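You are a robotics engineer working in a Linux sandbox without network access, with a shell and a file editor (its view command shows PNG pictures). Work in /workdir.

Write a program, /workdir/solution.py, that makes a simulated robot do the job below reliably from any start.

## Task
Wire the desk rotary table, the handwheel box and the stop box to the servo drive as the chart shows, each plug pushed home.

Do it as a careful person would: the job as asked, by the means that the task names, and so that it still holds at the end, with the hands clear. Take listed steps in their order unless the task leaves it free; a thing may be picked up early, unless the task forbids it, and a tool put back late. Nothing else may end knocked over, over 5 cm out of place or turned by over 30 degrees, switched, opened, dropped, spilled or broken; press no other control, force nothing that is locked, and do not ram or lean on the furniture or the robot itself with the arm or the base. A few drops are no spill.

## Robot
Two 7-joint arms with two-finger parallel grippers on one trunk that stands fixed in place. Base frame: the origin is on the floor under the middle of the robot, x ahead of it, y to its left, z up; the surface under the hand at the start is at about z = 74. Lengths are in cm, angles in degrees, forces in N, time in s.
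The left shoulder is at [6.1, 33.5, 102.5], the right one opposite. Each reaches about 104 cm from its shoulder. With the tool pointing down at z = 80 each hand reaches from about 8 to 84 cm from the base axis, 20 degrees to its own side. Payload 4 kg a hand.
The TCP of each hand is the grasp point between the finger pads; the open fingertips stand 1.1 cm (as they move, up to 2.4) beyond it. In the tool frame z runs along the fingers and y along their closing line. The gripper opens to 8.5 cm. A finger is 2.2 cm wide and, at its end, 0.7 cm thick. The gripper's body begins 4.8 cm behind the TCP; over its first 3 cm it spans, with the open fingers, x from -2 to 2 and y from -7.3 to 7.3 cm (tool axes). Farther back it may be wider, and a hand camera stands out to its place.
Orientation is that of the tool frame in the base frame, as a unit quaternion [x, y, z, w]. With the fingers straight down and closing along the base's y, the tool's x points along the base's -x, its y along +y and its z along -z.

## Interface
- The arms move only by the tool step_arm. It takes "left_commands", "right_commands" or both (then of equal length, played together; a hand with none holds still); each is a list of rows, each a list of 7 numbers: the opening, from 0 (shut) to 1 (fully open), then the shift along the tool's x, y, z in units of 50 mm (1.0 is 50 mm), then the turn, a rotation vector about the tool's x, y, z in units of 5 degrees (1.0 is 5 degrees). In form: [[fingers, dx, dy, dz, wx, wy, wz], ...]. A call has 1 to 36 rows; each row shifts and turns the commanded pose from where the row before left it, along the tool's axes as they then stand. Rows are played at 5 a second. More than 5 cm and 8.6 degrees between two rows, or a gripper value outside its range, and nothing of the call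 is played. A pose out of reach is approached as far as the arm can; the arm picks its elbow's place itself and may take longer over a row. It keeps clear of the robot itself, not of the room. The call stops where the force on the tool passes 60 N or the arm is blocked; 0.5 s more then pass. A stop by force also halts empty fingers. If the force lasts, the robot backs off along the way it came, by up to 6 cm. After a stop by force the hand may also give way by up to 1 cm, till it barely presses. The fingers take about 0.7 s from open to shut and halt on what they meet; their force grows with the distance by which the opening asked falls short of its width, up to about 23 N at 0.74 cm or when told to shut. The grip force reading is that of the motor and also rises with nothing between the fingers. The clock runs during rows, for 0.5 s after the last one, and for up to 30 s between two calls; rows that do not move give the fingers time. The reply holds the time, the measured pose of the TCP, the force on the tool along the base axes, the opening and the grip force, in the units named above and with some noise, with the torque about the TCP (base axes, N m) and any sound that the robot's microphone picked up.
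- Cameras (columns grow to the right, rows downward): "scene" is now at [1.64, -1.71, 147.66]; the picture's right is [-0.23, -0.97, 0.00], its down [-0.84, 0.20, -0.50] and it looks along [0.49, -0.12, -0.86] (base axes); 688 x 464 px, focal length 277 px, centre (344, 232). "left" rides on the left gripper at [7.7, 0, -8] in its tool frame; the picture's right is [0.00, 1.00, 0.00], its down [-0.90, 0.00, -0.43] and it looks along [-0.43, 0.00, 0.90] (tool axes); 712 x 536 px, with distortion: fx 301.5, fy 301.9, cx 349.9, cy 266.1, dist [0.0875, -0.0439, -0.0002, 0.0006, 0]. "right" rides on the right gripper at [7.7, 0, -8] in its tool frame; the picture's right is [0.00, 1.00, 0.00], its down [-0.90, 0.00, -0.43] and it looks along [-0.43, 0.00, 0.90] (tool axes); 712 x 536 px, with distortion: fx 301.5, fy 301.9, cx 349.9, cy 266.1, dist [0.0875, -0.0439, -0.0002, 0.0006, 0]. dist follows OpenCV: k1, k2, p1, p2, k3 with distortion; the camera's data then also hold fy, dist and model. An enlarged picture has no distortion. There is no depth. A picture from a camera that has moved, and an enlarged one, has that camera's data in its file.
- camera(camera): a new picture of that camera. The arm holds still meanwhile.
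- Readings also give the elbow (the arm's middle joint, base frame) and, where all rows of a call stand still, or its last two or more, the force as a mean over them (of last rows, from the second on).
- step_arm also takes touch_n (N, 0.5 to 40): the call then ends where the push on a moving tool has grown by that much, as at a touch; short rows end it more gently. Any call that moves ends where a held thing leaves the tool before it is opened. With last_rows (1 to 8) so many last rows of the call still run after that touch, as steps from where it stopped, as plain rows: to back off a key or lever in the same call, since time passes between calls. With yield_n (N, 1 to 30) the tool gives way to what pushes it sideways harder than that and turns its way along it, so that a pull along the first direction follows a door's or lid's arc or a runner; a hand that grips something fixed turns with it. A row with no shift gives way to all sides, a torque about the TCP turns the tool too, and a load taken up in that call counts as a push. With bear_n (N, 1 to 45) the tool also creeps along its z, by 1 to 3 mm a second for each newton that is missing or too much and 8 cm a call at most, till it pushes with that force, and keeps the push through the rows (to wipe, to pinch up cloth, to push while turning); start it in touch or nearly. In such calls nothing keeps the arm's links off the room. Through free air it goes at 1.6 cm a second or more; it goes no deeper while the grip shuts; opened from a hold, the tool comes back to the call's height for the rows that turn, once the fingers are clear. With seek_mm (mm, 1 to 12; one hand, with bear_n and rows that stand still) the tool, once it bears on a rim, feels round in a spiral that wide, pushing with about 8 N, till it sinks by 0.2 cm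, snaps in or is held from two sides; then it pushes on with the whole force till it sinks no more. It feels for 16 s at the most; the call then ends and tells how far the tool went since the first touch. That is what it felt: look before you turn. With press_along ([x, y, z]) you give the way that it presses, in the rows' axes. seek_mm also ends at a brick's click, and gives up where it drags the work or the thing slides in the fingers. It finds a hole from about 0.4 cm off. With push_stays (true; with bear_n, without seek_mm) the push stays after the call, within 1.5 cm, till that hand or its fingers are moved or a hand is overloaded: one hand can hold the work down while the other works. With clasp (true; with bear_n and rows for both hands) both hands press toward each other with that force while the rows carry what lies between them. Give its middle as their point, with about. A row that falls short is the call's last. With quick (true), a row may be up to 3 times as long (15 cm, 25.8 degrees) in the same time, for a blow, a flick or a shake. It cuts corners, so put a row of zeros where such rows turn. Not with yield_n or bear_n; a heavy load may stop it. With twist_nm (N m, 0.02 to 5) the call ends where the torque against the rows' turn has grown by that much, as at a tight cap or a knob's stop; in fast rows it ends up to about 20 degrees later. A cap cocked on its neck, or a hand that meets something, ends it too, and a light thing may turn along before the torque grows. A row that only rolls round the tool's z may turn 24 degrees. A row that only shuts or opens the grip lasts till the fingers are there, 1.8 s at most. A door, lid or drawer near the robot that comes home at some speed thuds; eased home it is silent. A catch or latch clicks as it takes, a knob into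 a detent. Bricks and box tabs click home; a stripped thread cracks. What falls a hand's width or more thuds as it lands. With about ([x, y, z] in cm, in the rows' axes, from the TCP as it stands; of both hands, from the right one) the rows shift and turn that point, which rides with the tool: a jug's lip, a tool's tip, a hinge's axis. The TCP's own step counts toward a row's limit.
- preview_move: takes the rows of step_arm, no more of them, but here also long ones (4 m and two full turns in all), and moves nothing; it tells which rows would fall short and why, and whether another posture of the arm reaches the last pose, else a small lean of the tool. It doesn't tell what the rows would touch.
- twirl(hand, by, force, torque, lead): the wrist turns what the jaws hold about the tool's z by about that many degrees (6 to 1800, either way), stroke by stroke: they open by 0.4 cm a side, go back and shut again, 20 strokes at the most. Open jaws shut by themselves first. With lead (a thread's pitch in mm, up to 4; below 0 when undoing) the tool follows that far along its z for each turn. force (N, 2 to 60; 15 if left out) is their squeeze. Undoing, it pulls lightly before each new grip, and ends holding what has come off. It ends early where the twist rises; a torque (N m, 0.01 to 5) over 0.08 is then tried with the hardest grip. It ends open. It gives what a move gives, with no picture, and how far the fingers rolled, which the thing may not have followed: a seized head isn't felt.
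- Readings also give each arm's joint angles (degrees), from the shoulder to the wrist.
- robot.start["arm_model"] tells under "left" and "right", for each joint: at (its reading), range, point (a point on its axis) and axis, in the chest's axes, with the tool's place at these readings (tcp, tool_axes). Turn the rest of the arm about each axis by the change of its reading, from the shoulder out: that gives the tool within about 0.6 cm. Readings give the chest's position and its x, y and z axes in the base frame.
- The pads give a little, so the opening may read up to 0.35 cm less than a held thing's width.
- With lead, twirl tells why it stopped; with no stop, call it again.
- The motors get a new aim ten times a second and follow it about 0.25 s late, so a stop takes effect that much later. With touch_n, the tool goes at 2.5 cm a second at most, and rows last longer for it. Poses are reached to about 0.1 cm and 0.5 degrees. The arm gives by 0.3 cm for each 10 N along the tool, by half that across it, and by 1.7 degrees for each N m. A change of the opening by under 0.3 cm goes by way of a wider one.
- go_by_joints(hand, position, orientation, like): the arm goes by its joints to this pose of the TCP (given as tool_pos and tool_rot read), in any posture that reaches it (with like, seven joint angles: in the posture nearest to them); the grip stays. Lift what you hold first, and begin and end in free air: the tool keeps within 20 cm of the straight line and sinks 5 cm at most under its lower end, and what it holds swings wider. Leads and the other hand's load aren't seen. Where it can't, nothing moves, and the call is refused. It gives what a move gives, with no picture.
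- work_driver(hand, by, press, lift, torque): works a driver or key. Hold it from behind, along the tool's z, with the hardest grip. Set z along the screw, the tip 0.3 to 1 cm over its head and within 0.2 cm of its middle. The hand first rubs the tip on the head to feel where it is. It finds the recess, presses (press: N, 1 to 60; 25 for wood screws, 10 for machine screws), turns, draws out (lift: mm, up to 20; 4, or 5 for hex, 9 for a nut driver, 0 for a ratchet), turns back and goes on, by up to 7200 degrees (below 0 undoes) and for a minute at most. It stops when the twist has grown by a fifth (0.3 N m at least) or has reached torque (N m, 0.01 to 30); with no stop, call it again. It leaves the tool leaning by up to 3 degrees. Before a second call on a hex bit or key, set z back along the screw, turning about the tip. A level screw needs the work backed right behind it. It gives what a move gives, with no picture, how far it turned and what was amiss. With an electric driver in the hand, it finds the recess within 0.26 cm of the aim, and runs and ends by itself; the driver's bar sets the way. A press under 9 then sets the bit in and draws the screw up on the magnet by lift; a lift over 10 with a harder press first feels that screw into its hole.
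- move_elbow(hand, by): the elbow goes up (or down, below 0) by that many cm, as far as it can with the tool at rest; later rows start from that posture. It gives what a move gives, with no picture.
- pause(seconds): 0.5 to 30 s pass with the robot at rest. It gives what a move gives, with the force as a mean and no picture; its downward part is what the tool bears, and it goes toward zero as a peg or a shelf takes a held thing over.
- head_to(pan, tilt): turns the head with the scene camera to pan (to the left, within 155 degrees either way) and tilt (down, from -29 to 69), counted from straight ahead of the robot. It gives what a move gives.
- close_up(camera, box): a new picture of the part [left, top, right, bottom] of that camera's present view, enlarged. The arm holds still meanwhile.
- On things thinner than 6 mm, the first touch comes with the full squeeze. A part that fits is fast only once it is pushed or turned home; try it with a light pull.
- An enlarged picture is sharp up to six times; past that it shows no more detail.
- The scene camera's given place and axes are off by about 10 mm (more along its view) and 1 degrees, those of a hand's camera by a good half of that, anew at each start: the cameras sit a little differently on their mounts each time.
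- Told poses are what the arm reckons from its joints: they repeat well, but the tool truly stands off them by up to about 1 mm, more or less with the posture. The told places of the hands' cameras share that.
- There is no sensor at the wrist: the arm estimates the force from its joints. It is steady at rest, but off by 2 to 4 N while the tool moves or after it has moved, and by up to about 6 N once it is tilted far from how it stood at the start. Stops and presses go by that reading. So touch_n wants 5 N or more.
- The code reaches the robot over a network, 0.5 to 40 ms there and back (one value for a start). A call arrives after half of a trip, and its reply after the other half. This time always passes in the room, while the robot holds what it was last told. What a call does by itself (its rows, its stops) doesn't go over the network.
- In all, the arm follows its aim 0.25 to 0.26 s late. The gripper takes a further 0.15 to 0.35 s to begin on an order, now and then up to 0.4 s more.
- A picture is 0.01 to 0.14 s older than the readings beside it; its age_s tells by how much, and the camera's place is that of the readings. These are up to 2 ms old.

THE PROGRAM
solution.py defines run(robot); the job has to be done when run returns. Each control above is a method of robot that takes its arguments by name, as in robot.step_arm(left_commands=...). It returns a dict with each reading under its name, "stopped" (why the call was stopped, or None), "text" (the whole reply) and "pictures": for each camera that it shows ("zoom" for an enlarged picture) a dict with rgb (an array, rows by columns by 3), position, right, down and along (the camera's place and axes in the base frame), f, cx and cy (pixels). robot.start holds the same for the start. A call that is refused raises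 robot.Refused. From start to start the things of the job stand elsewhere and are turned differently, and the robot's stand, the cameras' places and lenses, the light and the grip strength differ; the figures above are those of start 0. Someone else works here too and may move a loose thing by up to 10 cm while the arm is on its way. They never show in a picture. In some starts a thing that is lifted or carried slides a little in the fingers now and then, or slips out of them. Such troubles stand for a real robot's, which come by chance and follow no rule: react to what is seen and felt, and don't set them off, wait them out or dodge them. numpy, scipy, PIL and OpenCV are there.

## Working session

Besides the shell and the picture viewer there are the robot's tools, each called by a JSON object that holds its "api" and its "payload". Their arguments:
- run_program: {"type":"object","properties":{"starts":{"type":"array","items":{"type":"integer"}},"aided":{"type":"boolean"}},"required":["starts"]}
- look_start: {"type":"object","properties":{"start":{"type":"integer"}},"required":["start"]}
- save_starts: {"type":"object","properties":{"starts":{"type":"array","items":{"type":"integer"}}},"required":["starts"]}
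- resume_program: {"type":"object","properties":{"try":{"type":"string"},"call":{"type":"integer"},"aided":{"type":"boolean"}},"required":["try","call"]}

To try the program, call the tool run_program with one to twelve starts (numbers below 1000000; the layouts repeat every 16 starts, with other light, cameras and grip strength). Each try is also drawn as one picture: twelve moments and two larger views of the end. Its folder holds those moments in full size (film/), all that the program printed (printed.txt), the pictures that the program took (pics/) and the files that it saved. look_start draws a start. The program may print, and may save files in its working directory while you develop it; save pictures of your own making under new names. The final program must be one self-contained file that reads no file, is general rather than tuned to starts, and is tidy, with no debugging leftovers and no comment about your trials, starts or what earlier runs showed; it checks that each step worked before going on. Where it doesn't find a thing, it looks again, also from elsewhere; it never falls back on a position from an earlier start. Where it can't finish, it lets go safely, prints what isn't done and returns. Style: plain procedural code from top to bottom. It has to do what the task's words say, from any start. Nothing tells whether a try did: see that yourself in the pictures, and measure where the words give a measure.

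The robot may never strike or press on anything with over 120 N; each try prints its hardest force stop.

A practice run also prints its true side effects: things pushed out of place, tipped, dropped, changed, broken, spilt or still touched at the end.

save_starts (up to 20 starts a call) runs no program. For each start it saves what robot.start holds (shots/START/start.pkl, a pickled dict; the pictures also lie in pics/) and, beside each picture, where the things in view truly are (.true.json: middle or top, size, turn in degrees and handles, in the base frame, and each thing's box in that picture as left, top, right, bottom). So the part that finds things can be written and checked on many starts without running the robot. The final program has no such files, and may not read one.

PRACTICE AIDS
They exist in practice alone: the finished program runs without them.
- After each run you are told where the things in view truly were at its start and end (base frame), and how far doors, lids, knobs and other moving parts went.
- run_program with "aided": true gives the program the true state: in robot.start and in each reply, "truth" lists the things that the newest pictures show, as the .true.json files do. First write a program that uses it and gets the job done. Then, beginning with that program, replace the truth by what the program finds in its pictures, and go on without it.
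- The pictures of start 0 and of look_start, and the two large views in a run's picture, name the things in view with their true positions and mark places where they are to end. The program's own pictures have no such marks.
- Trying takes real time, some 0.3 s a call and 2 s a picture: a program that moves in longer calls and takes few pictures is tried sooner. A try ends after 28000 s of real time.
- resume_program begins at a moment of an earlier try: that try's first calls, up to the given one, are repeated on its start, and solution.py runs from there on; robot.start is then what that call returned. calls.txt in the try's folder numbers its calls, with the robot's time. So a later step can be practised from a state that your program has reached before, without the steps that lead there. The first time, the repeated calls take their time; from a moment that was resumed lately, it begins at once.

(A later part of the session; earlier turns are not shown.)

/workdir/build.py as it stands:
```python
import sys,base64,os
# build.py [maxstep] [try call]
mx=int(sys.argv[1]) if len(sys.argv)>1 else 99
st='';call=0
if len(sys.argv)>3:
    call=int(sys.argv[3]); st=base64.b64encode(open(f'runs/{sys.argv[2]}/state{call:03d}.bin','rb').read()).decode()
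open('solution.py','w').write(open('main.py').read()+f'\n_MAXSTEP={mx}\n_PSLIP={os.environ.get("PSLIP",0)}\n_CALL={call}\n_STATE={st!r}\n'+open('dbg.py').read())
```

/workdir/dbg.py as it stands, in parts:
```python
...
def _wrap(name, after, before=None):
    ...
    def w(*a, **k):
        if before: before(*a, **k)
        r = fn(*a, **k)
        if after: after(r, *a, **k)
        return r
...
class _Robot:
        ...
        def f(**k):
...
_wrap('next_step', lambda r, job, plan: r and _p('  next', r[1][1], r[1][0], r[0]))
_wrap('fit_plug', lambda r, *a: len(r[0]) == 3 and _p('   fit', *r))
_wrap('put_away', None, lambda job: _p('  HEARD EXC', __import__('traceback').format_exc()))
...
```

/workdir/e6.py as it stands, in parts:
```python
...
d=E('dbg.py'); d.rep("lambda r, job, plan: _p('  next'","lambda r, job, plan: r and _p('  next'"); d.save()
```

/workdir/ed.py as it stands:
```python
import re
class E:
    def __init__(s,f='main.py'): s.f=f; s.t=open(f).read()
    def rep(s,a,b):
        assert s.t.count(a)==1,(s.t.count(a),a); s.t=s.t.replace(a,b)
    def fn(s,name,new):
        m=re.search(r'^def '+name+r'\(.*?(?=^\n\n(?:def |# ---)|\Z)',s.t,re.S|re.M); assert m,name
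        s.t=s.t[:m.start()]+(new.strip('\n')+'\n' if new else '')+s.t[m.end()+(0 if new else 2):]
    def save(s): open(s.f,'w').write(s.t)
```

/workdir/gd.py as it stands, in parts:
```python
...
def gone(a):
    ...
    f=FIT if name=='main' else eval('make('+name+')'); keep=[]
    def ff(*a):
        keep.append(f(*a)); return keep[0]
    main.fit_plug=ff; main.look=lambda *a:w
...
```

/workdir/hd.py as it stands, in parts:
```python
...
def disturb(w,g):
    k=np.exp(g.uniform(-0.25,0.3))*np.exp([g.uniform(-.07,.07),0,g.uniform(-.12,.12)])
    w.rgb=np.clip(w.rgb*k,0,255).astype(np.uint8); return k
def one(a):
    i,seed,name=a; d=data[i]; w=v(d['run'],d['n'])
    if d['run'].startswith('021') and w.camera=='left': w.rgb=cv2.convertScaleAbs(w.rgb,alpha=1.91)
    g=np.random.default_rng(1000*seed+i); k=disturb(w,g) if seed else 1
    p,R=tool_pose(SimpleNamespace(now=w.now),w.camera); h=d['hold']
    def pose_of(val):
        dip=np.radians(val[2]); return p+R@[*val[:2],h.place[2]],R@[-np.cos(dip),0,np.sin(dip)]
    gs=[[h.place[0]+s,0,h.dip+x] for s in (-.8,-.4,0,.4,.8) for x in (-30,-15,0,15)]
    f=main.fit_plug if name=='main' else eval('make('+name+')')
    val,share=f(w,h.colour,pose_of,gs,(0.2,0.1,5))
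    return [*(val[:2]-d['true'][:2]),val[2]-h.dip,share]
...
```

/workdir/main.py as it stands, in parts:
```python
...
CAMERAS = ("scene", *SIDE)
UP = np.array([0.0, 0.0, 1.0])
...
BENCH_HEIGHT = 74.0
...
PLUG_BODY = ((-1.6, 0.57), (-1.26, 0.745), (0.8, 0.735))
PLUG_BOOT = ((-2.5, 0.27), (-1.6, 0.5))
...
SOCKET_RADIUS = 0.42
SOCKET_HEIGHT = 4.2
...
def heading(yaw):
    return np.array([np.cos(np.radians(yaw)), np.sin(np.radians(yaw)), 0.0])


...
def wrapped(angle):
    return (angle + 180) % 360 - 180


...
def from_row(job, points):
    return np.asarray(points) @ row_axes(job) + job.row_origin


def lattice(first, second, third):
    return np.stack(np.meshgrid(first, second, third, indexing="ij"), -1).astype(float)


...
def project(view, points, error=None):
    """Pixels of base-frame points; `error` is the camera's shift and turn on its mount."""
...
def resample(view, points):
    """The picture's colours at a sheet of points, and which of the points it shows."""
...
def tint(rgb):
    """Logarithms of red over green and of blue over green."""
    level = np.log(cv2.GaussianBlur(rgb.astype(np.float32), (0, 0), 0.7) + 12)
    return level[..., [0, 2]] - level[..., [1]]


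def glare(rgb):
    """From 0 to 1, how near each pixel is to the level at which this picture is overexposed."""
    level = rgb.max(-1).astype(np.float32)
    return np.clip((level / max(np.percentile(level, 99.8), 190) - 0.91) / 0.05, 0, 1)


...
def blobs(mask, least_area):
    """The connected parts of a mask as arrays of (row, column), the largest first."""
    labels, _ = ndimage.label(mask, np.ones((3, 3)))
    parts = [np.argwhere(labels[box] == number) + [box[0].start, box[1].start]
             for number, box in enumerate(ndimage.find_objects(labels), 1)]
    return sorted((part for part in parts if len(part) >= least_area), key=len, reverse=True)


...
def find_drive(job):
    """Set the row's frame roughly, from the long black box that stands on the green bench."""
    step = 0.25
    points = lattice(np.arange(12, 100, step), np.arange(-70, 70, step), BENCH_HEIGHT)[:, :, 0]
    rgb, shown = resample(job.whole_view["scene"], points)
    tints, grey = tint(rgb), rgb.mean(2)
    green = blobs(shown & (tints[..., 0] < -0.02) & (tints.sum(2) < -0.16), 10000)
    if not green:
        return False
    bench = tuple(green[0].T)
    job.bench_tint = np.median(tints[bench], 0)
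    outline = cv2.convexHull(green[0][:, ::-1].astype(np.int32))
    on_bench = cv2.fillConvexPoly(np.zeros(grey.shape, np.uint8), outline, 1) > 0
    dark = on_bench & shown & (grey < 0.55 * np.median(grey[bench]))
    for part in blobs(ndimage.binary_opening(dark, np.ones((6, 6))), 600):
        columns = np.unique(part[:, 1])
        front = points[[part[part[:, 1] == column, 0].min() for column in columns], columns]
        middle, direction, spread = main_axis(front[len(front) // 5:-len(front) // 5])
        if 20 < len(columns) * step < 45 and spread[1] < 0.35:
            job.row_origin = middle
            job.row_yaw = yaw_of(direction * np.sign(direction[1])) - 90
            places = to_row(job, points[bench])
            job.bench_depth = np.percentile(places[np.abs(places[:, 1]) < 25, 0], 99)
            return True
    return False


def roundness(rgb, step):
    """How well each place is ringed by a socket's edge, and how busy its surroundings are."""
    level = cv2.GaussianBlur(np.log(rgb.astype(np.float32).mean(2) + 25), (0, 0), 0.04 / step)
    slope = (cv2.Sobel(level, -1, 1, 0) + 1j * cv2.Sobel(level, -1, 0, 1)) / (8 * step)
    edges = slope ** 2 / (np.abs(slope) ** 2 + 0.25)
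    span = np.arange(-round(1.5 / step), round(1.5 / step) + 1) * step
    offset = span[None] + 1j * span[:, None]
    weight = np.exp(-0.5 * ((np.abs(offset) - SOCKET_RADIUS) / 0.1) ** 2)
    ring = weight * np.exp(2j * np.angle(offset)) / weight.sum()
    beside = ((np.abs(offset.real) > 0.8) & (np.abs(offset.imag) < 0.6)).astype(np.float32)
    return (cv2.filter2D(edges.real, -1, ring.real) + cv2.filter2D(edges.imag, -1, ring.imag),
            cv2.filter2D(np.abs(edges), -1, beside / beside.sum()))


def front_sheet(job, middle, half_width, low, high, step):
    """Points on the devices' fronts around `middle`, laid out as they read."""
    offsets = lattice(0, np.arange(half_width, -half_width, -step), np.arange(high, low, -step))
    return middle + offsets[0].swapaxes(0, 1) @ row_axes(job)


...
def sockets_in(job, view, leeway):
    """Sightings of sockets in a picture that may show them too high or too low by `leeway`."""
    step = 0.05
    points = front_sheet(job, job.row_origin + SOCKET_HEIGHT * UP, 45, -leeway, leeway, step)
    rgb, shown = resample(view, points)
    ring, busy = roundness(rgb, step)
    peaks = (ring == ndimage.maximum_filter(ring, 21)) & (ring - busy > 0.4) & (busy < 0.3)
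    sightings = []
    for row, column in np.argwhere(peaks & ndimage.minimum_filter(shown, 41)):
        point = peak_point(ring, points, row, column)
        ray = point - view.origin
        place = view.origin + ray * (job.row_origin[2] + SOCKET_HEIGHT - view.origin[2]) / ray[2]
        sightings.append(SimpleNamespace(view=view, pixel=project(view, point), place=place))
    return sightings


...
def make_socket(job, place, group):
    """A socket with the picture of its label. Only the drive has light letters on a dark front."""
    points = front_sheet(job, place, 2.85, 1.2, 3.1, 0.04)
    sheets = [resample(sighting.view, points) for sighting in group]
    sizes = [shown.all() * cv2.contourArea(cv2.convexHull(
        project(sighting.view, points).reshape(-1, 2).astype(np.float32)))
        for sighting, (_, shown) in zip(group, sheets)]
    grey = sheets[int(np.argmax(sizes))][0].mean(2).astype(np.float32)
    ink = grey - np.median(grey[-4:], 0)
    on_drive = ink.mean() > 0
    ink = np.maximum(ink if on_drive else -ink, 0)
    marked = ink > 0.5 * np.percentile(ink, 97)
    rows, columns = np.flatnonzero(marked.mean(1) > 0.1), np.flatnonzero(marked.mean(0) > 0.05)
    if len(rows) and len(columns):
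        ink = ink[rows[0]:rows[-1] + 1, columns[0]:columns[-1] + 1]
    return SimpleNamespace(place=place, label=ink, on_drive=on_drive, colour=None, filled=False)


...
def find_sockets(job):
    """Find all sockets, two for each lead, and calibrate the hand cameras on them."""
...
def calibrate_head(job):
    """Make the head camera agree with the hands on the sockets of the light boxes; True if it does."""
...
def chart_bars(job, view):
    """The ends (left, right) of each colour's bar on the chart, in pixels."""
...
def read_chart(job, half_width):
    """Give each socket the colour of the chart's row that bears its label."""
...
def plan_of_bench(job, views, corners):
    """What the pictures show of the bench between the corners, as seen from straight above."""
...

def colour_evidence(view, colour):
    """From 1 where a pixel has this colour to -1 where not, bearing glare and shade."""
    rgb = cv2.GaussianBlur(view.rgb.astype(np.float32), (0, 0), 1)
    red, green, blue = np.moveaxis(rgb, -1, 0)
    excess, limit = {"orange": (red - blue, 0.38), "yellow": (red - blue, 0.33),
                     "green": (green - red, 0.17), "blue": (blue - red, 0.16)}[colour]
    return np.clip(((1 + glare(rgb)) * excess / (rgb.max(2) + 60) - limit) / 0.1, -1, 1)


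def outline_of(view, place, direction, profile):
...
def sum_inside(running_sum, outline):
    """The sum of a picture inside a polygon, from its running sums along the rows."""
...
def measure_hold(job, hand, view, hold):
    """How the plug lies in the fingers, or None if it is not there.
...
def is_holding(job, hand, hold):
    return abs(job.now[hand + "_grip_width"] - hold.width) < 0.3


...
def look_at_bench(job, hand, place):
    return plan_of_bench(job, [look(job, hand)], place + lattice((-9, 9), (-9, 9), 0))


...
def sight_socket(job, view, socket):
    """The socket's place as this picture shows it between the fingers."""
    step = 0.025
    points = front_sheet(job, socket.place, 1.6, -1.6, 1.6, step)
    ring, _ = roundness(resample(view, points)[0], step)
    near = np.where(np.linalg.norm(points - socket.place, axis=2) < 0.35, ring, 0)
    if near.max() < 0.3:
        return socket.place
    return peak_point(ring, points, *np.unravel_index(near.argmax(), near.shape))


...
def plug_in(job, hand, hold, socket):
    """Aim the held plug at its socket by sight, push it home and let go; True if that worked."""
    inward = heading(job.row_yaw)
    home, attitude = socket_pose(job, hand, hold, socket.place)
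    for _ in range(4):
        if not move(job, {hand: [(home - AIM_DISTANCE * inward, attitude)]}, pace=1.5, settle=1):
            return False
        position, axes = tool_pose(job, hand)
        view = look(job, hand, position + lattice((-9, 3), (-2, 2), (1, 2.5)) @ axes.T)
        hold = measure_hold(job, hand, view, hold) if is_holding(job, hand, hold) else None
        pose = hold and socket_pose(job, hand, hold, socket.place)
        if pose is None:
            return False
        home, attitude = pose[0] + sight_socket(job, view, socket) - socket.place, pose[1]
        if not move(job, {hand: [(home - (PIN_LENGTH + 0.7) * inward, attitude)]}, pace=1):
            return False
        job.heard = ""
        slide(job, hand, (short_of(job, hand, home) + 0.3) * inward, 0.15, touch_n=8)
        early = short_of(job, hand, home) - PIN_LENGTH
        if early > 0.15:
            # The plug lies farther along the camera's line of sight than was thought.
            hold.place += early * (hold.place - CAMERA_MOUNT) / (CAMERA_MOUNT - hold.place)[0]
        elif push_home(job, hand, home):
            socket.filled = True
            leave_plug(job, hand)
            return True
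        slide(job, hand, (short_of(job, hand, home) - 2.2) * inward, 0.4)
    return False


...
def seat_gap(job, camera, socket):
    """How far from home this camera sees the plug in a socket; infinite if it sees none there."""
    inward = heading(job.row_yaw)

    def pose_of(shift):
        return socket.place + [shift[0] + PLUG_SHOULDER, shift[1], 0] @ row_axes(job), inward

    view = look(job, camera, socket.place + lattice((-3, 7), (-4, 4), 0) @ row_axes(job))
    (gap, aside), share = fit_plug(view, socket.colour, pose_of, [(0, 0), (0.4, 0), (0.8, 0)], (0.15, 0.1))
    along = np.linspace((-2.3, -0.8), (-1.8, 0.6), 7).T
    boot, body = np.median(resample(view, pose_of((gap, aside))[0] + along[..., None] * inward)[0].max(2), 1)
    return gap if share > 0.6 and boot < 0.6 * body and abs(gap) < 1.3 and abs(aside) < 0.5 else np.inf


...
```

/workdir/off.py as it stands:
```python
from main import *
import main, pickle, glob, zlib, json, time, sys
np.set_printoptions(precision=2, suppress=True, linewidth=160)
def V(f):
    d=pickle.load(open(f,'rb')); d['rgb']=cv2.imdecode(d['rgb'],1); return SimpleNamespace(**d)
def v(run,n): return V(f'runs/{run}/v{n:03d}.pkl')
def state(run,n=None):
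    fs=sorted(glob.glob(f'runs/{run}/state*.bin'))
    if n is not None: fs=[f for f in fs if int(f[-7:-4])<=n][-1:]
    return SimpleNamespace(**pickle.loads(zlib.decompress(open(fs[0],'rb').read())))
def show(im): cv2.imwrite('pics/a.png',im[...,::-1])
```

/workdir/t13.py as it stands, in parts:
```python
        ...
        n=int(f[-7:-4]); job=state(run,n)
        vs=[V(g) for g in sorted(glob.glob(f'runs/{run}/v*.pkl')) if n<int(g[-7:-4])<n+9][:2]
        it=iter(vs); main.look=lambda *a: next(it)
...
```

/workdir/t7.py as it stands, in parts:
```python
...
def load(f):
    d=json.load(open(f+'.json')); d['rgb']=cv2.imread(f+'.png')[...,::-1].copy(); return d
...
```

```bash
cd /workdir && python3 - <<'E'
from ed import E
e=E()
e.fn('colour_evidence','''
def colour_evidence(view, colour, in_full_light):
    """From 1 where a pixel has this colour to -1 where not.

    Glare bleaches a plug in full light; in the fingers' shade only its metal shines.
    """
    rgb = cv2.GaussianBlur(view.rgb.astype(np.float32), (0, 0), 1)
    red, green, blue = np.moveaxis(rgb, -1, 0)
    excess, limit = {"orange": (red - blue, 0.38), "yellow": (red - blue, 0.33),
                     "green": (green - red, 0.17), "blue": (blue - red, 0.16)}[colour]
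    if in_full_light:
        excess *= 1 + glare(rgb)
    return np.clip((excess / (rgb.max(2) + 60) - limit) / 0.1, -1, 1)
''')
e.fn('fit_plug','''
def fit_plug(view, colour, pose_of, guesses, steps, in_socket=False):
    """The values for which pose_of(values) = (place, direction) best covers the plug's coloured
    body in the picture, and the share of that outline which has the colour.

    In a socket, the plug's black boot tells it from a box of the same colour.
    """
    running_sum = np.cumsum(colour_evidence(view, colour, in_full_light=in_socket), 1, dtype=float)

    def cover(values):
        body, boot = (outline_of(view, *pose_of(values), profile) for profile in (PLUG_BODY, PLUG_BOOT))
        hidden_area, hidden = cv2.intersectConvexConvex(body, boot)
        total = sum_inside(running_sum, body) - (sum_inside(running_sum, hidden) if hidden_area > 1 else 0)
        coloured_boot = (sum_inside(running_sum, boot) + cv2.contourArea(boot)) / 2 if in_socket else 0
        return total - coloured_boot, (1 + total / max(cv2.contourArea(body) - hidden_area, 1)) / 2

    values = np.array(max(guesses, key=lambda guess: cover(guess)[0]), float)
    for _ in range(2):
        simplex = np.vstack([values, values + np.diag(steps)])
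        values = minimize(lambda trial: -cover(trial)[0], values, method="Nelder-Mead",
                          options={"initial_simplex": simplex, "xatol": 0.005, "fatol": 0.5, "maxfev": 400}).x
    return values, cover(values)[1]
''')
e.rep('''    (gap, aside), share = fit_plug(view, socket.colour, pose_of, [(0, 0), (0.4, 0), (0.8, 0)], (0.15, 0.1))
''','''    (gap, aside), share = fit_plug(view, socket.colour, pose_of, [(0, 0), (0.4, 0), (0.8, 0)], (0.15, 0.1),
                                   in_socket=True)
''')
e.rep('colour=None, filled=False)','colour=None, filled=False, attempts=0)')
e.rep('''    """Aim the held plug at its socket by sight, push it home and let go; True if that worked."""
    inward = heading(job.row_yaw)
''','''    """Aim the held plug at its socket, push it home and let go; True if that worked.

    Its place in the fingers is measured by sight. In case that misleads, every second attempt at a
    socket goes by how the plug was picked up, and by touch.
    """
    by_sight = socket.attempts % 2 == 0
    socket.attempts += 1
    inward = heading(job.row_yaw)
''')
e.rep('''        hold = measure_hold(job, hand, view, hold) if is_holding(job, hand, hold) else None
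''','''        if not is_holding(job, hand, hold):
            return False
        if by_sight:
            hold = measure_hold(job, hand, view, hold)
''')
e.save()
e=E('gd.py'); e.rep("def ff(*a):\n        keep.append(f(*a))","def ff(*a,**k):\n        keep.append(f(*a,**k))"); e.save()
e=E('dbg.py'); e.rep("_wrap('fit_plug', lambda r, *a:","_wrap('fit_plug', lambda r, *a, **k:"); e.save()
E
python3 hd.py "(0,4,5)" main; python3 gd.py "(0,4,5)" main
cat > ld.py <<'E'
from hd import *
import re
def build():
    out=[]
    for lg in sorted(glob.glob('runs/0*/log.txt')):
        run=lg.split('/')[1]
        if int(run[:3])<13 or run[:3]=='021' or not glob.glob(f'runs/{run}/state*.bin'): continue
        j=state(run); j=SimpleNamespace(row_yaw=j.row_yaw,row_origin=j.row_origin,sockets=[],bench_tint=j.bench_tint,bench_depth=j.bench_depth)
        for line in open(lg):
            m=re.match(r'  pick .*thing=\{colour=(\w+)',line)
            if m: colour=m[1]
            m=re.match(r'   local (\d+) ',line)
            if not m: continue
            q=re.search(r'colour='+colour+r' place=\[(.*?)\] yaw=(\S+)',line)
            if q and os.path.exists(f'runs/{run}/v{int(m[1]):03d}.pkl'): out.append(dict(run=run,n=int(m[1]),job=j,colour=colour,place=np.array(q[1].split(),float),yaw=float(q[2])))
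    pickle.dump(out,open('locals.pkl','wb'))
if not os.path.exists('locals.pkl'): build()
L=pickle.load(open('locals.pkl','rb'))
def lone(a):
    i,seed=a; d=L[i]; w=v(d['run'],d['n'])
    k=disturb(w,np.random.default_rng(1000*seed+i)) if seed else np.ones(3)
    main.look=lambda *a:w
    plan=main.look_at_bench(d['job'],w.camera,d['place'])
    ok=[p.score for p in plan.plugs if p.colour==d['colour'] and np.linalg.norm(p.place-d['place'])<0.35 and abs(wrapped(p.yaw-d['yaw']))<10]
    t=np.median(tint(plan.rgb)[plan.bare],0)-d['job'].bench_tint
    return [max(ok,default=0),k[1],np.log(k[0]/k[1]),np.log(k[2]/k[1]),*t,d['place'][1]-d['job'].row_origin[1]]
if __name__=='__main__':
  with mp.Pool(2) as pool:
    for seed in eval(sys.argv[1]):
        r=np.array(pool.map(lone,[(i,seed) for i in range(len(L))])); bad=np.flatnonzero(r[:,0]==0)
        print(seed,len(L),'bad',len(bad),'score',np.percentile(r[r[:,0]>0,0],[0,2,50]),'hand-head tint',np.percentile(r[r[:,6]>-25,4:6],[0,5,95,100],axis=0).T.round(2).tolist())
        for i in bad[:12]: print('   ',L[i]['run'],L[i]['n'],L[i]['colour'],r[i,1:])
E
time python3 ld.py "(0,1)"
```

```text
main seed 0 x [-0.19  0.06  0.23] y [-0.11  0.17] dip [-7. -1.  1.  2.  3.] share [0.85 0.89] bad 0 
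main seed 4 x [-0.19  0.06  0.22] y [-0.11  0.17] dip [-7. -2.  1.  2.  3.] share [0.78 0.88] bad 0 
main seed 5 x [-0.72  0.06  0.23] y [-0.11  0.17] dip [-32.  -2.   1.   2.   3.] share [0.78 0.87] bad 1 y47:-32/0.88
462 430 22 10 10
main 0 seated [-0.17 -0.07  0.06] share [0.96 0.97 0.98] part [0.57 0.55 0.4  0.41 0.42 0.47 0.42 0.46 0.33 0.42] bad 0 
main 4 seated [-0.3  -0.07  0.06] share [0.93 0.96 0.98] part [0.57 0.55 0.4  0.41 0.42 0.47 0.42 0.46 0.33 0.42] bad 0 
main 5 seated [-0.23 -0.07  0.06] share [0.95 0.96 0.98] part [0.57 0.55 0.39 0.41 0.43 0.47 0.42 0.46 0.33 0.42] bad 0 
0 872 bad 0 score [1.23 1.31 1.44] hand-head tint [[-0.1, -0.06, 0.05, 0.07], [-0.05, -0.02, 0.06, 0.09]]
1 872 bad 6 score [1.08 1.24 1.44] hand-head tint [[-0.15, -0.07, 0.09, 0.16], [-0.14, -0.09, 0.13, 0.18]]
    013_start23 170 orange [  1.32   0.    -0.07   0.03  -0.07 -12.97]
    013_start31 164 orange [ 1.3  -0.05  0.06  0.15  0.16  3.11]
    014_start38 144 orange [ 1.33 -0.07  0.1   0.01  0.11 47.09]
    024_start40018 149 orange [ 1.3  -0.    0.01  0.12  0.1  44.6 ]
    024_start40188 142 orange [ 1.17  0.02  0.01  0.06 -0.01 27.  ]
    027_start292812 141 orange [  1.22  -0.05   0.09  -0.03   0.08 -17.3 ]
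real	0m59.732s
user	1m53.061s
sys	0m1.670s
```

```bash
cd /workdir && cat > od.py <<'E'
from hd import *
runs=[lg.split('/')[1] for lg in sorted(glob.glob('runs/0*/log.txt')) if lg.split('/')[1][:3] in ('013','014','015','024','027') and 'start26' not in lg[:16] and '013_start26' not in lg]
def oone(a):
    run,seed=a; ref=state(run); fs=sorted(glob.glob(f'runs/{run}/v*.pkl'))[:15]; ws=[V(f) for f in fs]
    if [w.camera for w in ws]!=['scene']+['left']*5+['right']*5+['scene']*4: return run,'skip',None
    job=SimpleNamespace(camera_error={c:np.zeros(6) for c in CAMERAS},whole_view={},row_origin=BENCH_HEIGHT*UP,row_yaw=0.,sockets=[],chart_order=[])
    ks={}
    for w in ws:
        ks[w.camera]=disturb(w,np.random.default_rng([seed,runs.index(run),CAMERAS.index(w.camera)])) if seed else 1
        w.error=job.camera_error[w.camera]
    job.whole_view['scene']=ws[0]
    if not main.find_drive(job): return run,'drive',ks['scene']
    if abs(job.bench_depth-ref.bench_depth)>1.5: return run,f'depth {job.bench_depth:.1f} {ref.bench_depth:.1f}',ks['scene']
    main.view_fronts=lambda job,hand,shift:[w for w in ws if w.camera==hand and shift==0]
    if not main.find_sockets(job): return run,'sockets',ks
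    main.look=lambda *a:ws[11]
    if not main.calibrate_head(job): return run,'head',ks['scene']
    main.look=lambda *a:ws[12]
    if not main.read_chart(job,32): return run,'chart '+str(list(chart_bars(job,ws[12]))),ks['scene']
    if [s.colour for s in job.sockets]!=[s.colour for s in ref.sockets]: return run,'WRONG',ks['scene']
    halves=[from_row(job,lattice((0,job.bench_depth+3),span,0)) for span in ((-3,60),(-56,3))]
    plan=plan_of_bench(job,ws[13:],halves)
    return run,'ok' if len(plan.plugs)==8 else 'plugs '+''.join(p.colour[0] for p in plan.plugs),ks['scene']
if __name__=='__main__':
  with mp.Pool(2) as pool:
    for seed in eval(sys.argv[1]):
        r=pool.map(oone,[(x,seed) for x in runs])
        print(seed,'ok',sum(x[1]=='ok' for x in r),'of',sum(x[1]!='skip' for x in r),flush=True)
        for x in r:
            if x[1] not in('ok','skip'): print('  ',*x,state(x[0]).bench_tint)
E
time python3 od.py "(0,1,2,3)"
```

```text
0 ok 0 of 25
   013_start16 chart ['blue', 'yellow'] 1 [-0.13 -0.16]
   013_start18 chart ['blue', 'yellow'] 1 [-0.11 -0.21]
   013_start20 chart ['blue', 'yellow'] 1 [-0.14 -0.15]
   013_start22 chart ['blue', 'yellow'] 1 [-0.11 -0.2 ]
   013_start23 chart ['blue', 'yellow'] 1 [-0.11 -0.2 ]
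   013_start27 chart ['blue', 'yellow'] 1 [-0.18 -0.14]
   013_start30 chart ['yellow'] 1 [-0.1  -0.21]
   013_start31 chart ['blue', 'yellow'] 1 [-0.15 -0.16]
   013_start37 chart ['blue', 'yellow'] 1 [-0.14 -0.2 ]
   014_start34 chart ['blue', 'yellow'] 1 [-0.14 -0.21]
   014_start38 chart ['blue', 'yellow'] 1 [-0.13 -0.19]
   014_start39 chart ['blue', 'yellow'] 1 [-0.04 -0.23]
   014_start40 chart ['blue', 'yellow'] 1 [-0.11 -0.21]
   014_start43 chart ['blue', 'yellow'] 1 [-0.12 -0.19]
   015_start48 chart ['green', 'blue', 'yellow'] 1 [-0.13 -0.19]
   015_start49 chart ['blue', 'yellow'] 1 [-0.11 -0.17]
   015_start51 chart ['yellow'] 1 [-0.18 -0.14]
   015_start57 chart ['blue', 'yellow'] 1 [-0.06 -0.23]
   015_start60 chart ['yellow'] 1 [-0.15 -0.14]
   015_start61 chart ['blue', 'yellow'] 1 [-0.1  -0.22]
   024_start208000 chart ['blue', 'yellow'] 1 [-0.1  -0.23]
   024_start40001 chart ['blue', 'yellow'] 1 [-0.1  -0.27]
   024_start40018 chart ['blue', 'yellow'] 1 [-0.16 -0.15]
   024_start40188 chart ['yellow'] 1 [-0.12 -0.2 ]
   027_start292812 chart ['yellow'] 1 [-0.08 -0.2 ]
1 ok 0 of 25
   013_start16 chart ['blue', 'yellow'] [1.1  1.03 0.95] [-0.13 -0.16]
   013_start18 sockets {'scene': array([0.95, 0.93, 0.94]), 'left': array([1.21, 1.2 , 1.23]), 'right': array([1.07, 1.11, 1.1 ])} [-0.11 -0.21]
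   013_start20 chart ['blue', 'yellow'] [0.99 1.   0.98] [-0.14 -0.15]
   013_start22 chart ['blue', 'yellow'] [0.75 0.78 0.78] [-0.11 -0.2 ]
   013_start23 depth 27.5 29.8 [1.02 0.97 1.07] [-0.11 -0.2 ]
   013_start27 drive [1.02 0.96 1.05] [-0.18 -0.14]
   013_start30 chart ['yellow'] [0.89 0.84 0.91] [-0.1  -0.21]
   013_start31 chart ['blue', 'yellow'] [0.96 0.95 0.98] [-0.15 -0.16]
   013_start37 chart ['blue', 'yellow'] [1.11 1.05 1.09] [-0.14 -0.2 ]
   014_start34 chart ['blue', 'yellow'] [1.13 1.13 1.1 ] [-0.14 -0.21]
   014_start38 chart ['blue', 'yellow'] [1.15 1.21 1.16] [-0.13 -0.19]
   014_start39 chart ['blue', 'yellow'] [0.8  0.8  0.85] [-0.04 -0.23]
   014_start40 chart ['blue', 'yellow'] [1.13 1.13 1.01] [-0.11 -0.21]
   014_start43 chart ['blue', 'yellow'] [1.39 1.31 1.19] [-0.12 -0.19]
   015_start48 chart ['green', 'blue', 'yellow'] [1.12 1.07 1.08] [-0.13 -0.19]
   015_start49 chart ['blue', 'yellow'] [1.34 1.32 1.39] [-0.11 -0.17]
   015_start51 chart ['yellow'] [0.88 0.86 0.84] [-0.18 -0.14]
   015_start57 chart ['blue', 'yellow'] [1.1  1.13 1.19] [-0.06 -0.23]
   015_start60 chart ['yellow'] [0.79 0.79 0.75] [-0.15 -0.14]
   015_start61 chart ['blue', 'yellow'] [1.06 1.01 1.07] [-0.1  -0.22]
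   024_start208000 chart ['blue', 'yellow'] [1.03 1.07 1.15] [-0.1  -0.23]
   024_start40001 chart ['blue', 'yellow'] [1.2  1.21 1.33] [-0.1  -0.27]
   024_start40018 chart ['blue', 'yellow'] [0.96 0.91 0.86] [-0.16 -0.15]
   024_start40188 chart ['yellow'] [1.22 1.18 1.19] [-0.12 -0.2 ]
   027_start292812 chart ['yellow'] [0.88 0.93 0.93] [-0.08 -0.2 ]
2 ok 0 of 25
   013_start16 chart ['blue', 'yellow'] [0.87 0.9  0.97] [-0.13 -0.16]
   013_start18 chart ['blue', 'yellow'] [1.34 1.27 1.19] [-0.11 -0.21]
   013_start20 chart ['blue', 'yellow'] [1.3  1.24 1.21] [-0.14 -0.15]
   013_start22 chart ['blue', 'yellow'] [0.95 0.94 0.95] [-0.11 -0.2 ]
   013_start23 chart ['blue', 'yellow'] [1.06 1.03 0.99] [-0.11 -0.2 ]
   013_start27 chart ['blue', 'yellow'] [1.25 1.22 1.23] [-0.18 -0.14]
   013_start30 chart ['yellow'] [1.24 1.27 1.24] [-0.1  -0.21]
   013_start31 chart ['blue', 'yellow'] [0.86 0.83 0.92] [-0.15 -0.16]
   013_start37 chart ['blue', 'yellow'] [0.81 0.85 0.79] [-0.14 -0.2 ]
   014_start34 chart ['blue', 'yellow'] [1.02 1.03 0.97] [-0.14 -0.21]
   014_start38 chart ['blue', 'yellow'] [1.15 1.23 1.2 ] [-0.13 -0.19]
   014_start39 chart ['blue', 'yellow'] [0.85 0.89 0.85] [-0.04 -0.23]
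   014_start40 chart ['blue', 'yellow'] [1.14 1.22 1.21] [-0.11 -0.21]
   014_start43 chart ['blue', 'yellow'] [1.19 1.24 1.24] [-0.12 -0.19]
   015_start48 chart ['green', 'blue', 'yellow'] [0.8  0.78 0.82] [-0.13 -0.19]
   015_start49 chart ['blue', 'yellow'] [0.86 0.89 0.91] [-0.11 -0.17]
   015_start51 chart ['yellow'] [0.94 0.91 0.9 ] [-0.18 -0.14]
   015_start57 drive [1.2  1.12 1.2 ] [-0.06 -0.23]
   015_start60 chart ['yellow'] [0.77 0.79 0.84] [-0.15 -0.14]
   015_start61 chart ['blue', 'yellow'] [1.04 1.05 1.11] [-0.1  -0.22]
   024_start208000 chart ['blue', 'yellow'] [0.99 0.92 0.97] [-0.1  -0.23]
   024_start40001 chart ['blue', 'yellow'] [1.16 1.12 1.23] [-0.1  -0.27]
   024_start40018 chart ['blue', 'yellow'] [0.86 0.85 0.84] [-0.16 -0.15]
   024_start40188 chart ['yellow'] [1.01 1.01 1.03] [-0.12 -0.2 ]
   027_start292812 chart ['yellow'] [0.97 0.97 1.05] [-0.08 -0.2 ]
3 ok 0 of 25
   013_start16 chart ['blue', 'yellow'] [0.79 0.82 0.88] [-0.13 -0.16]
   013_start18 sockets {'scene': array([0.88, 0.9 , 0.86]), 'left': array([1.22, 1.17, 1.13]), 'right': array([1.02, 0.99, 0.93])} [-0.11 -0.21]
   013_start20 chart ['blue', 'yellow'] [0.82 0.79 0.85] [-0.14 -0.15]
   013_start22 chart ['blue', 'yellow'] [0.8  0.82 0.93] [-0.11 -0.2 ]
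   013_start23 chart ['blue', 'yellow'] [1.27 1.28 1.16] [-0.11 -0.2 ]
   013_start27 drive [0.89 0.84 0.92] [-0.18 -0.14]
   013_start30 chart ['yellow'] [1.05 1.   0.96] [-0.1  -0.21]
   013_start31 chart ['blue', 'yellow'] [1.15 1.13 1.14] [-0.15 -0.16]
   013_start37 chart ['blue', 'yellow'] [1.   0.94 0.94] [-0.14 -0.2 ]
   014_start34 chart ['blue', 'yellow'] [1.31 1.33 1.49] [-0.14 -0.21]
   014_start38 chart ['blue', 'yellow'] [1.16 1.19 1.27] [-0.13 -0.19]
   014_start39 chart ['blue', 'yellow'] [1.07 1.13 1.11] [-0.04 -0.23]
   014_start40 chart ['blue', 'yellow'] [0.89 0.87 0.82] [-0.11 -0.21]
   014_start43 chart ['blue', 'yellow'] [0.95 0.99 1.  ] [-0.12 -0.19]
   015_start48 chart ['green', 'blue', 'yellow'] [1.24 1.3  1.31] [-0.13 -0.19]
   015_start49 chart ['blue', 'yellow'] [0.92 0.96 0.93] [-0.11 -0.17]
   015_start51 chart ['yellow'] [1.31 1.3  1.3 ] [-0.18 -0.14]
   015_start57 drive [0.93 0.89 0.82] [-0.06 -0.23]
   015_start60 chart ['yellow'] [0.94 0.95 1.05] [-0.15 -0.14]
   015_start61 drive [0.9  0.85 0.93] [-0.1  -0.22]
   024_start208000 chart ['blue', 'yellow'] [0.92 0.92 1.  ] [-0.1  -0.23]
   024_start40001 chart ['blue', 'yellow'] [1.28 1.21 1.1 ] [-0.1  -0.27]
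   024_start40018 chart ['blue', 'yellow'] [0.87 0.86 0.94] [-0.16 -0.15]
   024_start40188 chart ['yellow'] [0.98 0.92 1.01] [-0.12 -0.2 ]
   027_start292812 chart ['yellow'] [1.01 1.03 0.93] [-0.08 -0.2 ]
real	3m37.494s
user	6m19.623s
sys	0m23.071s
```

```bash
cd /workdir && python3 - <<'E'
from ed import E
e=E('od.py')
e.rep("[:15]","[:16]"); e.rep("['scene']*4","['scene']*5")
e.rep("ws[13:]","ws[14:]"); e.rep("lambda *a:ws[12]","lambda *a:ws[13]"); e.rep("chart_bars(job,ws[12])","chart_bars(job,ws[13])"); e.rep("lambda *a:ws[11]","lambda *a:ws[12]")
e.rep("for x in r:\n            if x[1] not in('ok','skip'): print","for x in [x for x in r if x[1] not in('ok','skip')][:5]:\n            print")
e.save()
e=E()
e.rep('''    green = blobs(shown & (tints[..., 0] < -0.02) & (tints.sum(2) < -0.16), 10000)
''','''    greenness = tints[shown] @ [-2, -1]
    off_green = tints - np.median(tints[shown][greenness >= np.percentile(greenness, 80)], 0)
    green = blobs(shown & (off_green[..., 0] < 0.1) & (off_green.sum(2) < 0.16), 10000)
''')
e.save()
E
time python3 od.py "(0,1,2,3)"
```

```text
0 ok 25 of 25
1 ok 24 of 25
   013_start18 sockets {'scene': array([0.95, 0.93, 0.94]), 'left': array([1.21, 1.2 , 1.23]), 'right': array([1.07, 1.11, 1.1 ])} [-0.11 -0.21]
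2 ok 25 of 25
3 ok 24 of 25
   013_start18 sockets {'scene': array([0.88, 0.9 , 0.86]), 'left': array([1.22, 1.17, 1.13]), 'right': array([1.02, 0.99, 0.93])} [-0.11 -0.21]
real	5m41.443s
user	10m35.391s
sys	0m22.587s
```

```bash
cd /workdir && python3 - <<'E'
from od import *
sh=[]
for run in runs:
    w=V(sorted(glob.glob(f'runs/{run}/v*.pkl'))[0]); ref=state(run)
    pts=lattice(np.arange(12,100,.25),np.arange(-70,70,.25),74)[:,:,0]; rgb,shown=resample(w,pts); t=tint(rgb)[shown]
    job=SimpleNamespace(whole_view={'scene':w},row_origin=74*UP,row_yaw=0.); w.error=np.zeros(6); main.find_drive(job)
    sh.append([(np.abs(t-ref.bench_tint).max(1)<0.08).mean(),job.bench_depth-ref.bench_depth,*(job.bench_tint-ref.bench_tint)])
print('bench share, depth change, tint change',np.min(sh,0),np.max(sh,0))
_adj=main.adjust; _ms=main.make_socket
def adj(job,g):
    r=_adj(job,g); print([len(x) for x in g],r[0][:,1],round(r[1],2)); return r
def ms(*a):
    s=_ms(*a); print(int(s.on_drive),end=' '); return s
main.adjust=adj; main.make_socket=ms
import io,contextlib
for seed in (0,1):
    b=io.StringIO()
    with contextlib.redirect_stdout(b): oone(('013_start18',seed))
    print('\n'.join(b.getvalue().split('\n')[2:4])[:200])
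fs=sorted(glob.glob('runs/013_start18/v*.pkl'))
w=V(fs[3]); show(np.hstack([w.rgb,cv2.convertScaleAbs(w.rgb,alpha=1.2)])[100:420])
E
```

```text
bench share, depth change, tint change [ 0.37 -0.25 -0.   -0.  ] [0.45 0.25 0.   0.  ]
[5, 5, 3, 6, 5, 6, 6, 5] [ 20.08  13.85   2.96  -3.05  -9.06 -15.05 -25.53 -35.7 ] 0.61
0 0 1 1 1 1 0 0 
[5, 5, 4, 4, 5, 6, 5] [ 20.06  13.84  -3.03  -9.03 -15.02 -25.51 -35.69] 0.48
0 0 1 1 1 0 0 [5, 5, 4, 4, 5, 6, 5] [ 20.06  13.84  -3.03  -9.03 -15.02 -25.51 -35.69] 0.48
```

View /workdir/pics/a.png

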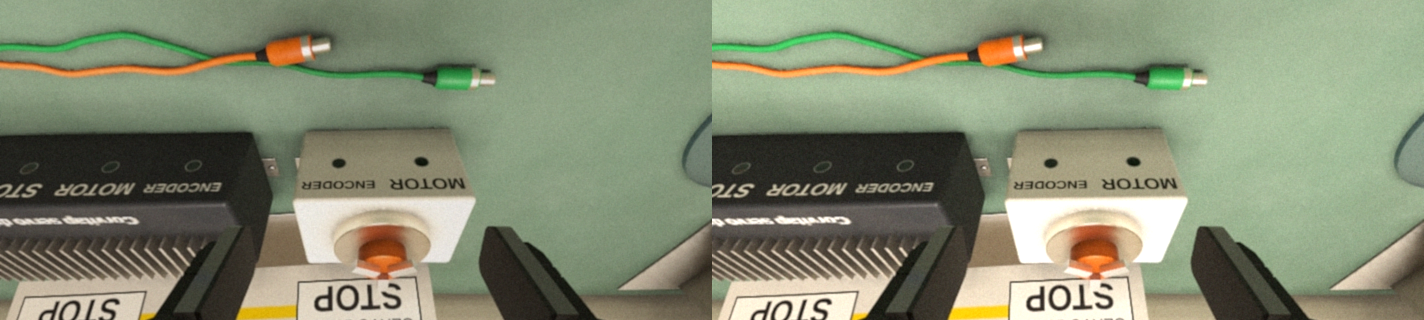

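```bash
cd /workdir && cat > sd.py <<'E'
from od import *
def mk(off=25,blur=0.04,c=0.25,k=0):
    def roundness(rgb, step):
        level = cv2.GaussianBlur(np.log(rgb.astype(np.float32).mean(2) + off), (0, 0), blur / step)
        slope = (cv2.Sobel(level, -1, 1, 0) + 1j * cv2.Sobel(level, -1, 0, 1)) / (8 * step)
        floor=c
        if k:
            grain=cv2.medianBlur(cv2.convertScaleAbs(np.abs(slope),alpha=100),2*round(1/step)+1)/100
            floor=np.maximum(c,(k*grain)**2)
        edges = slope ** 2 / (np.abs(slope) ** 2 + floor)
        span = np.arange(-round(1.5 / step), round(1.5 / step) + 1) * step
        offset = span[None] + 1j * span[:, None]
        weight = np.exp(-0.5 * ((np.abs(offset) - SOCKET_RADIUS) / 0.1) ** 2)
        ring = weight * np.exp(2j * np.angle(offset)) / weight.sum()
        beside = ((np.abs(offset.real) > 0.8) & (np.abs(offset.imag) < 0.6)).astype(np.float32)
        return (cv2.filter2D(edges.real, -1, ring.real) + cv2.filter2D(edges.imag, -1, ring.imag), cv2.filter2D(np.abs(edges), -1, beside / beside.sum()))
    return roundness
def sone(a):
    run,name,gain,noise=a; job=state(run); f=eval('mk('+name+')'); out=[]
    P=np.array([s.place for s in job.sockets]); g=np.random.default_rng(1)
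    for fn in sorted(glob.glob(f'runs/{run}/v*.pkl'))[1:11]:
        w=V(fn); w.error=job.camera_error[w.camera]
        w.rgb=np.clip(w.rgb*gain+noise*g.standard_normal(w.rgb.shape[:2])[...,None],0,255).astype(np.uint8)
        pts=front_sheet(job,job.row_origin+SOCKET_HEIGHT*UP,45,-5,5,0.05); rgb,shown=resample(w,pts); ring,busy=f(rgb,0.05)
        pk=(ring==ndimage.maximum_filter(ring,21))&(ring-busy>0.1)&ndimage.minimum_filter(shown,41)
        for r,c in np.argwhere(pk):
            d=np.linalg.norm(P-pts[r,c],axis=1)
            out.append((d.argmin() if d.min()<0.25 else -1,ring[r,c],busy[r,c],abs(pts[r,c,2]-P[0,2])))
    return np.array(out)
if __name__=='__main__':
  sub=[r for r in runs if r in('013_start18','024_start208000')]+runs[2::3]
  with mp.Pool(2) as pool:
    for name in sys.argv[1:]:
      for gain,noise in ((1.,0),(1.2,4)):
        rs=pool.map(sone,[(r,name,gain,noise) for r in sub]); s=''
        for a,b in ((0.4,0.3),(0.32,0.35),(0.25,0.4)):
            ok=[r[(r[:,1]-r[:,2]>a)&(r[:,2]<b)] for r in rs]
            s+=f" | {a}: least {''.join(str(min(9,np.bincount(o[:,0].astype(int)+1,minlength=9)[1:].min())) for o in ok)} false {sum(((o[:,0]<0)&(o[:,3]<3)).sum() for o in ok)}"
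        print(f'{name:22s}',gain,noise,s,flush=True)
E
time python3 sd.py "" "blur=0.055" "blur=0.07" "k=2.5" "k=2.5,blur=0.055" "k=3,blur=0.055,c=0.12"
```

```text
                       1.0 0  | 0.4: least 3555454455 false 0 | 0.32: least 5555454455 false 9 | 0.25: least 5555454455 false 36
                       1.2 4  | 0.4: least 0015144202 false 0 | 0.32: least 1155344414 false 0 | 0.25: least 1155454414 false 5
blur=0.055             1.0 0  | 0.4: least 5555454455 false 1 | 0.32: least 5555454455 false 17 | 0.25: least 5555454455 false 56
blur=0.055             1.2 4  | 0.4: least 2155454414 false 0 | 0.32: least 2555454454 false 2 | 0.25: least 4555454454 false 26
blur=0.07              1.0 0  | 0.4: least 5555454455 false 6 | 0.32: least 5555454455 false 30 | 0.25: least 5555454455 false 72
blur=0.07              1.2 4  | 0.4: least 2455454444 false 1 | 0.32: least 4555454454 false 17 | 0.25: least 5555454455 false 45
k=2.5                  1.0 0  | 0.4: least 2555354455 false 0 | 0.32: least 3555454455 false 15 | 0.25: least 5555454455 false 105
k=2.5                  1.2 4  | 0.4: least 1325244232 false 0 | 0.32: least 1435354443 false 0 | 0.25: least 2555454454 false 51
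k=2.5,blur=0.055       1.0 0  | 0.4: least 2555454455 false 0 | 0.32: least 3555454455 false 33 | 0.25: least 5555454455 false 124
k=2.5,blur=0.055       1.2 4  | 0.4: least 1435254442 false 0 | 0.32: least 2545454454 false 3 | 0.25: least 3555454454 false 90
k=3,blur=0.055,c=0.12  1.0 0  | 0.4: least 2555354455 false 0 | 0.32: least 3555454455 false 28 | 0.25: least 5555454455 false 119
k=3,blur=0.055,c=0.12  1.2 4  | 0.4: least 1435244342 false 0 | 0.32: least 2435354444 false 3 | 0.25: least 2555454454 false 89
real	1m16.644s
user	2m2.458s
sys	0m5.076s
```

```bash
cd /workdir && python3 - <<'E'
from ed import E
e=E()
e.rep("def roundness(rgb, step):","def roundness(rgb, step, blur):")
e.rep("(0, 0), 0.04 / step)","(0, 0), blur / step)")
e.rep("ring, busy = roundness(rgb, step)","ring, busy = roundness(rgb, step, blur=0.065)")
e.rep("roundness(resample(view, points)[0], step)","roundness(resample(view, points)[0], step, blur=0.04)")
e.save()
e=E('hd.py')
e.rep("np.clip(w.rgb*k,0,255)","np.clip(w.rgb*k+float(os.environ.get('GRAIN',0))*g.uniform(0.5,1)*np.random.default_rng(int(w.rgb[::9,::9].sum())).standard_normal(w.rgb.shape)*1.7,0,255)")
e.save()
e=E('od.py')
e.rep("    main.look=lambda *a:ws[12]\n","""    P=np.array([s.place for s in job.sockets]); T=np.array([[49,y,78.2] for y in (15.1,8.9,-2,-8,-14,-20,-30.5,-40.7)]); T+=np.round((P-T).mean(0)/5)*5
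    if np.abs(P-T).max()>0.22: return run,'off',(np.abs(P-T).max(0),np.abs([s.place for s in ref.sockets]-T).max(0))
    main.look=lambda *a:ws[12]
""")
e.rep("    main.look=lambda *a:ws[13]\n","""    Q=from_row(ref,lattice((5,25),(-40,40),0).reshape(-1,3)); e=np.abs(project(ws[11],Q)-project(ws[11],Q,ref.camera_error['scene'])).max()
    if e>2.5: return run,'headoff',e
    main.look=lambda *a:ws[13]
""")
e.save()
E
python3 od.py "(0,)"; time GRAIN=3 python3 od.py "(1,3,4)"
```

```text
0 ok 25 of 25
1 ok 25 of 25
3 ok 25 of 25
4 ok 24 of 25
   013_start16 plugs oggbbyy [1.31 1.31 1.47] [-0.13 -0.16]
real	4m27.883s
user	8m11.244s
sys	0m17.193s
```

```bash
cd /workdir && GRAIN=3 python3 hd.py "(6,)" main; GRAIN=3 python3 gd.py "(6,)" main; GRAIN=3 python3 ld.py "(2,)" | cut -c1-110 | head -8
```

```text
main seed 6 x [-0.19  0.06  0.23] y [-0.11  0.17] dip [-7. -1.  1.  2.  3.] share [0.84 0.88] bad 0 
462 430 22 10 10
main 6 seated [-0.3  -0.07  0.06] share [0.89 0.96 0.98] part [0.57 0.55 0.36 0.41 0.42 0.47 0.42 0.46 0.33 0.43] bad 0 
2 872 bad 5 score [1.12 1.23 1.43] hand-head tint [[-0.16, -0.08, 0.09, 0.16], [-0.14, -0.1, 0.13, 0.19]]
    013_start23 178 orange [ 1.26  0.02  0.02  0.04  0.03 30.79]
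    013_start31 102 orange [  1.13   0.04   0.1    0.1    0.09 -27.54]
    013_start31 164 orange [ 1.19 -0.02  0.12  0.14  0.16  3.11]
    015_start51 225 orange [ 1.25  0.02 -0.03  0.07  0.04 46.79]
    027_start292812 141 orange [  1.35   0.01  -0.06   0.04  -0.06 -17.3 ]
```

```bash
cd /workdir && cp main.py main_v9.py && python3 build.py
```

```text
(no output)
```

{"api": "run_program", "payload": {"starts": [292812], "aided": true}}

```text
start 292812: the program ran to its end; ended at 413 s after 263 calls; force stops 0; side effects: none; picture: runs/028_start292812/film.png
truly, at the start (base frame, cm): orange lead middle [49.7, -6.5, 74.3]; orange plug middle [50.0, 15.7, 74.7], turned -1.0 degrees; orange plug middle [49.7, -28.7, 74.7], turned -1.0 degrees; green lead middle [45.7, 3.4, 74.3]; green plug middle [46.2, 25.6, 74.7], turned -1.0 degrees; green plug middle [45.6, -18.8, 74.7], turned -1.0 degrees; blue lead middle [39.4, -23.2, 74.3]; blue plug middle [38.5, -1.0, 74.7], turned 2.0 degrees; blue plug middle [40.6, -45.3, 74.7], turned 2.0 degrees; yellow lead middle [31.7, -4.0, 74.3]; yellow plug middle [33.4, 18.1, 74.7], turned -5.0 degrees; yellow plug middle [30.2, -26.2, 74.7], turned -5.0 degrees; wiring chart middle [79.7, -14.7, 91.4], turned -93.0 degrees
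truly, at the end (base frame, cm): orange lead middle [42.4, 3.1, 75.8]; orange plug middle [52.7, 15.1, 78.2], turned -92.0 degrees; orange plug middle [52.7, -8.0, 78.2], turned -88.0 degrees; green lead middle [41.0, 3.3, 76.2]; green plug middle [52.7, 8.9, 78.2], turned -59.0 degrees; green plug middle [52.7, -2.0, 78.2], turned 77.0 degrees; blue lead middle [41.0, -25.1, 76.1]; blue plug middle [52.7, -20.0, 78.3], turned 65.0 degrees; blue plug middle [52.7, -30.5, 78.2], turned -86.0 degrees; yellow lead middle [42.8, -27.3, 76.8]; yellow plug middle [52.7, -14.0, 78.2], turned 114.0 degrees; yellow plug middle [52.7, -40.7, 78.2], turned -10.0 degrees; magnet rotor middle [36.5, 50.0, 76.1], turned -90.0 degrees; motor stator middle [47.5, 71.0, 77.6], turned -90.0 degrees; new disc middle [44.5, -76.0, 76.2], turned -90.0 degrees; disc carrier middle [44.5, -76.0, 75.1], turned -90.0 degrees
All plugs are home.
```

```bash
cd /workdir && grep "   fit" runs/028_start292812/log.txt | tail -1; sed -i 's/filled=False, attempts=0)/filled=False, attempts=1)/' solution.py && grep -c "attempts=1" solution.py main.py
```

```text
   fit [-0.53 0.03 -1.26] 0.98
solution.py:1
main.py:0
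```

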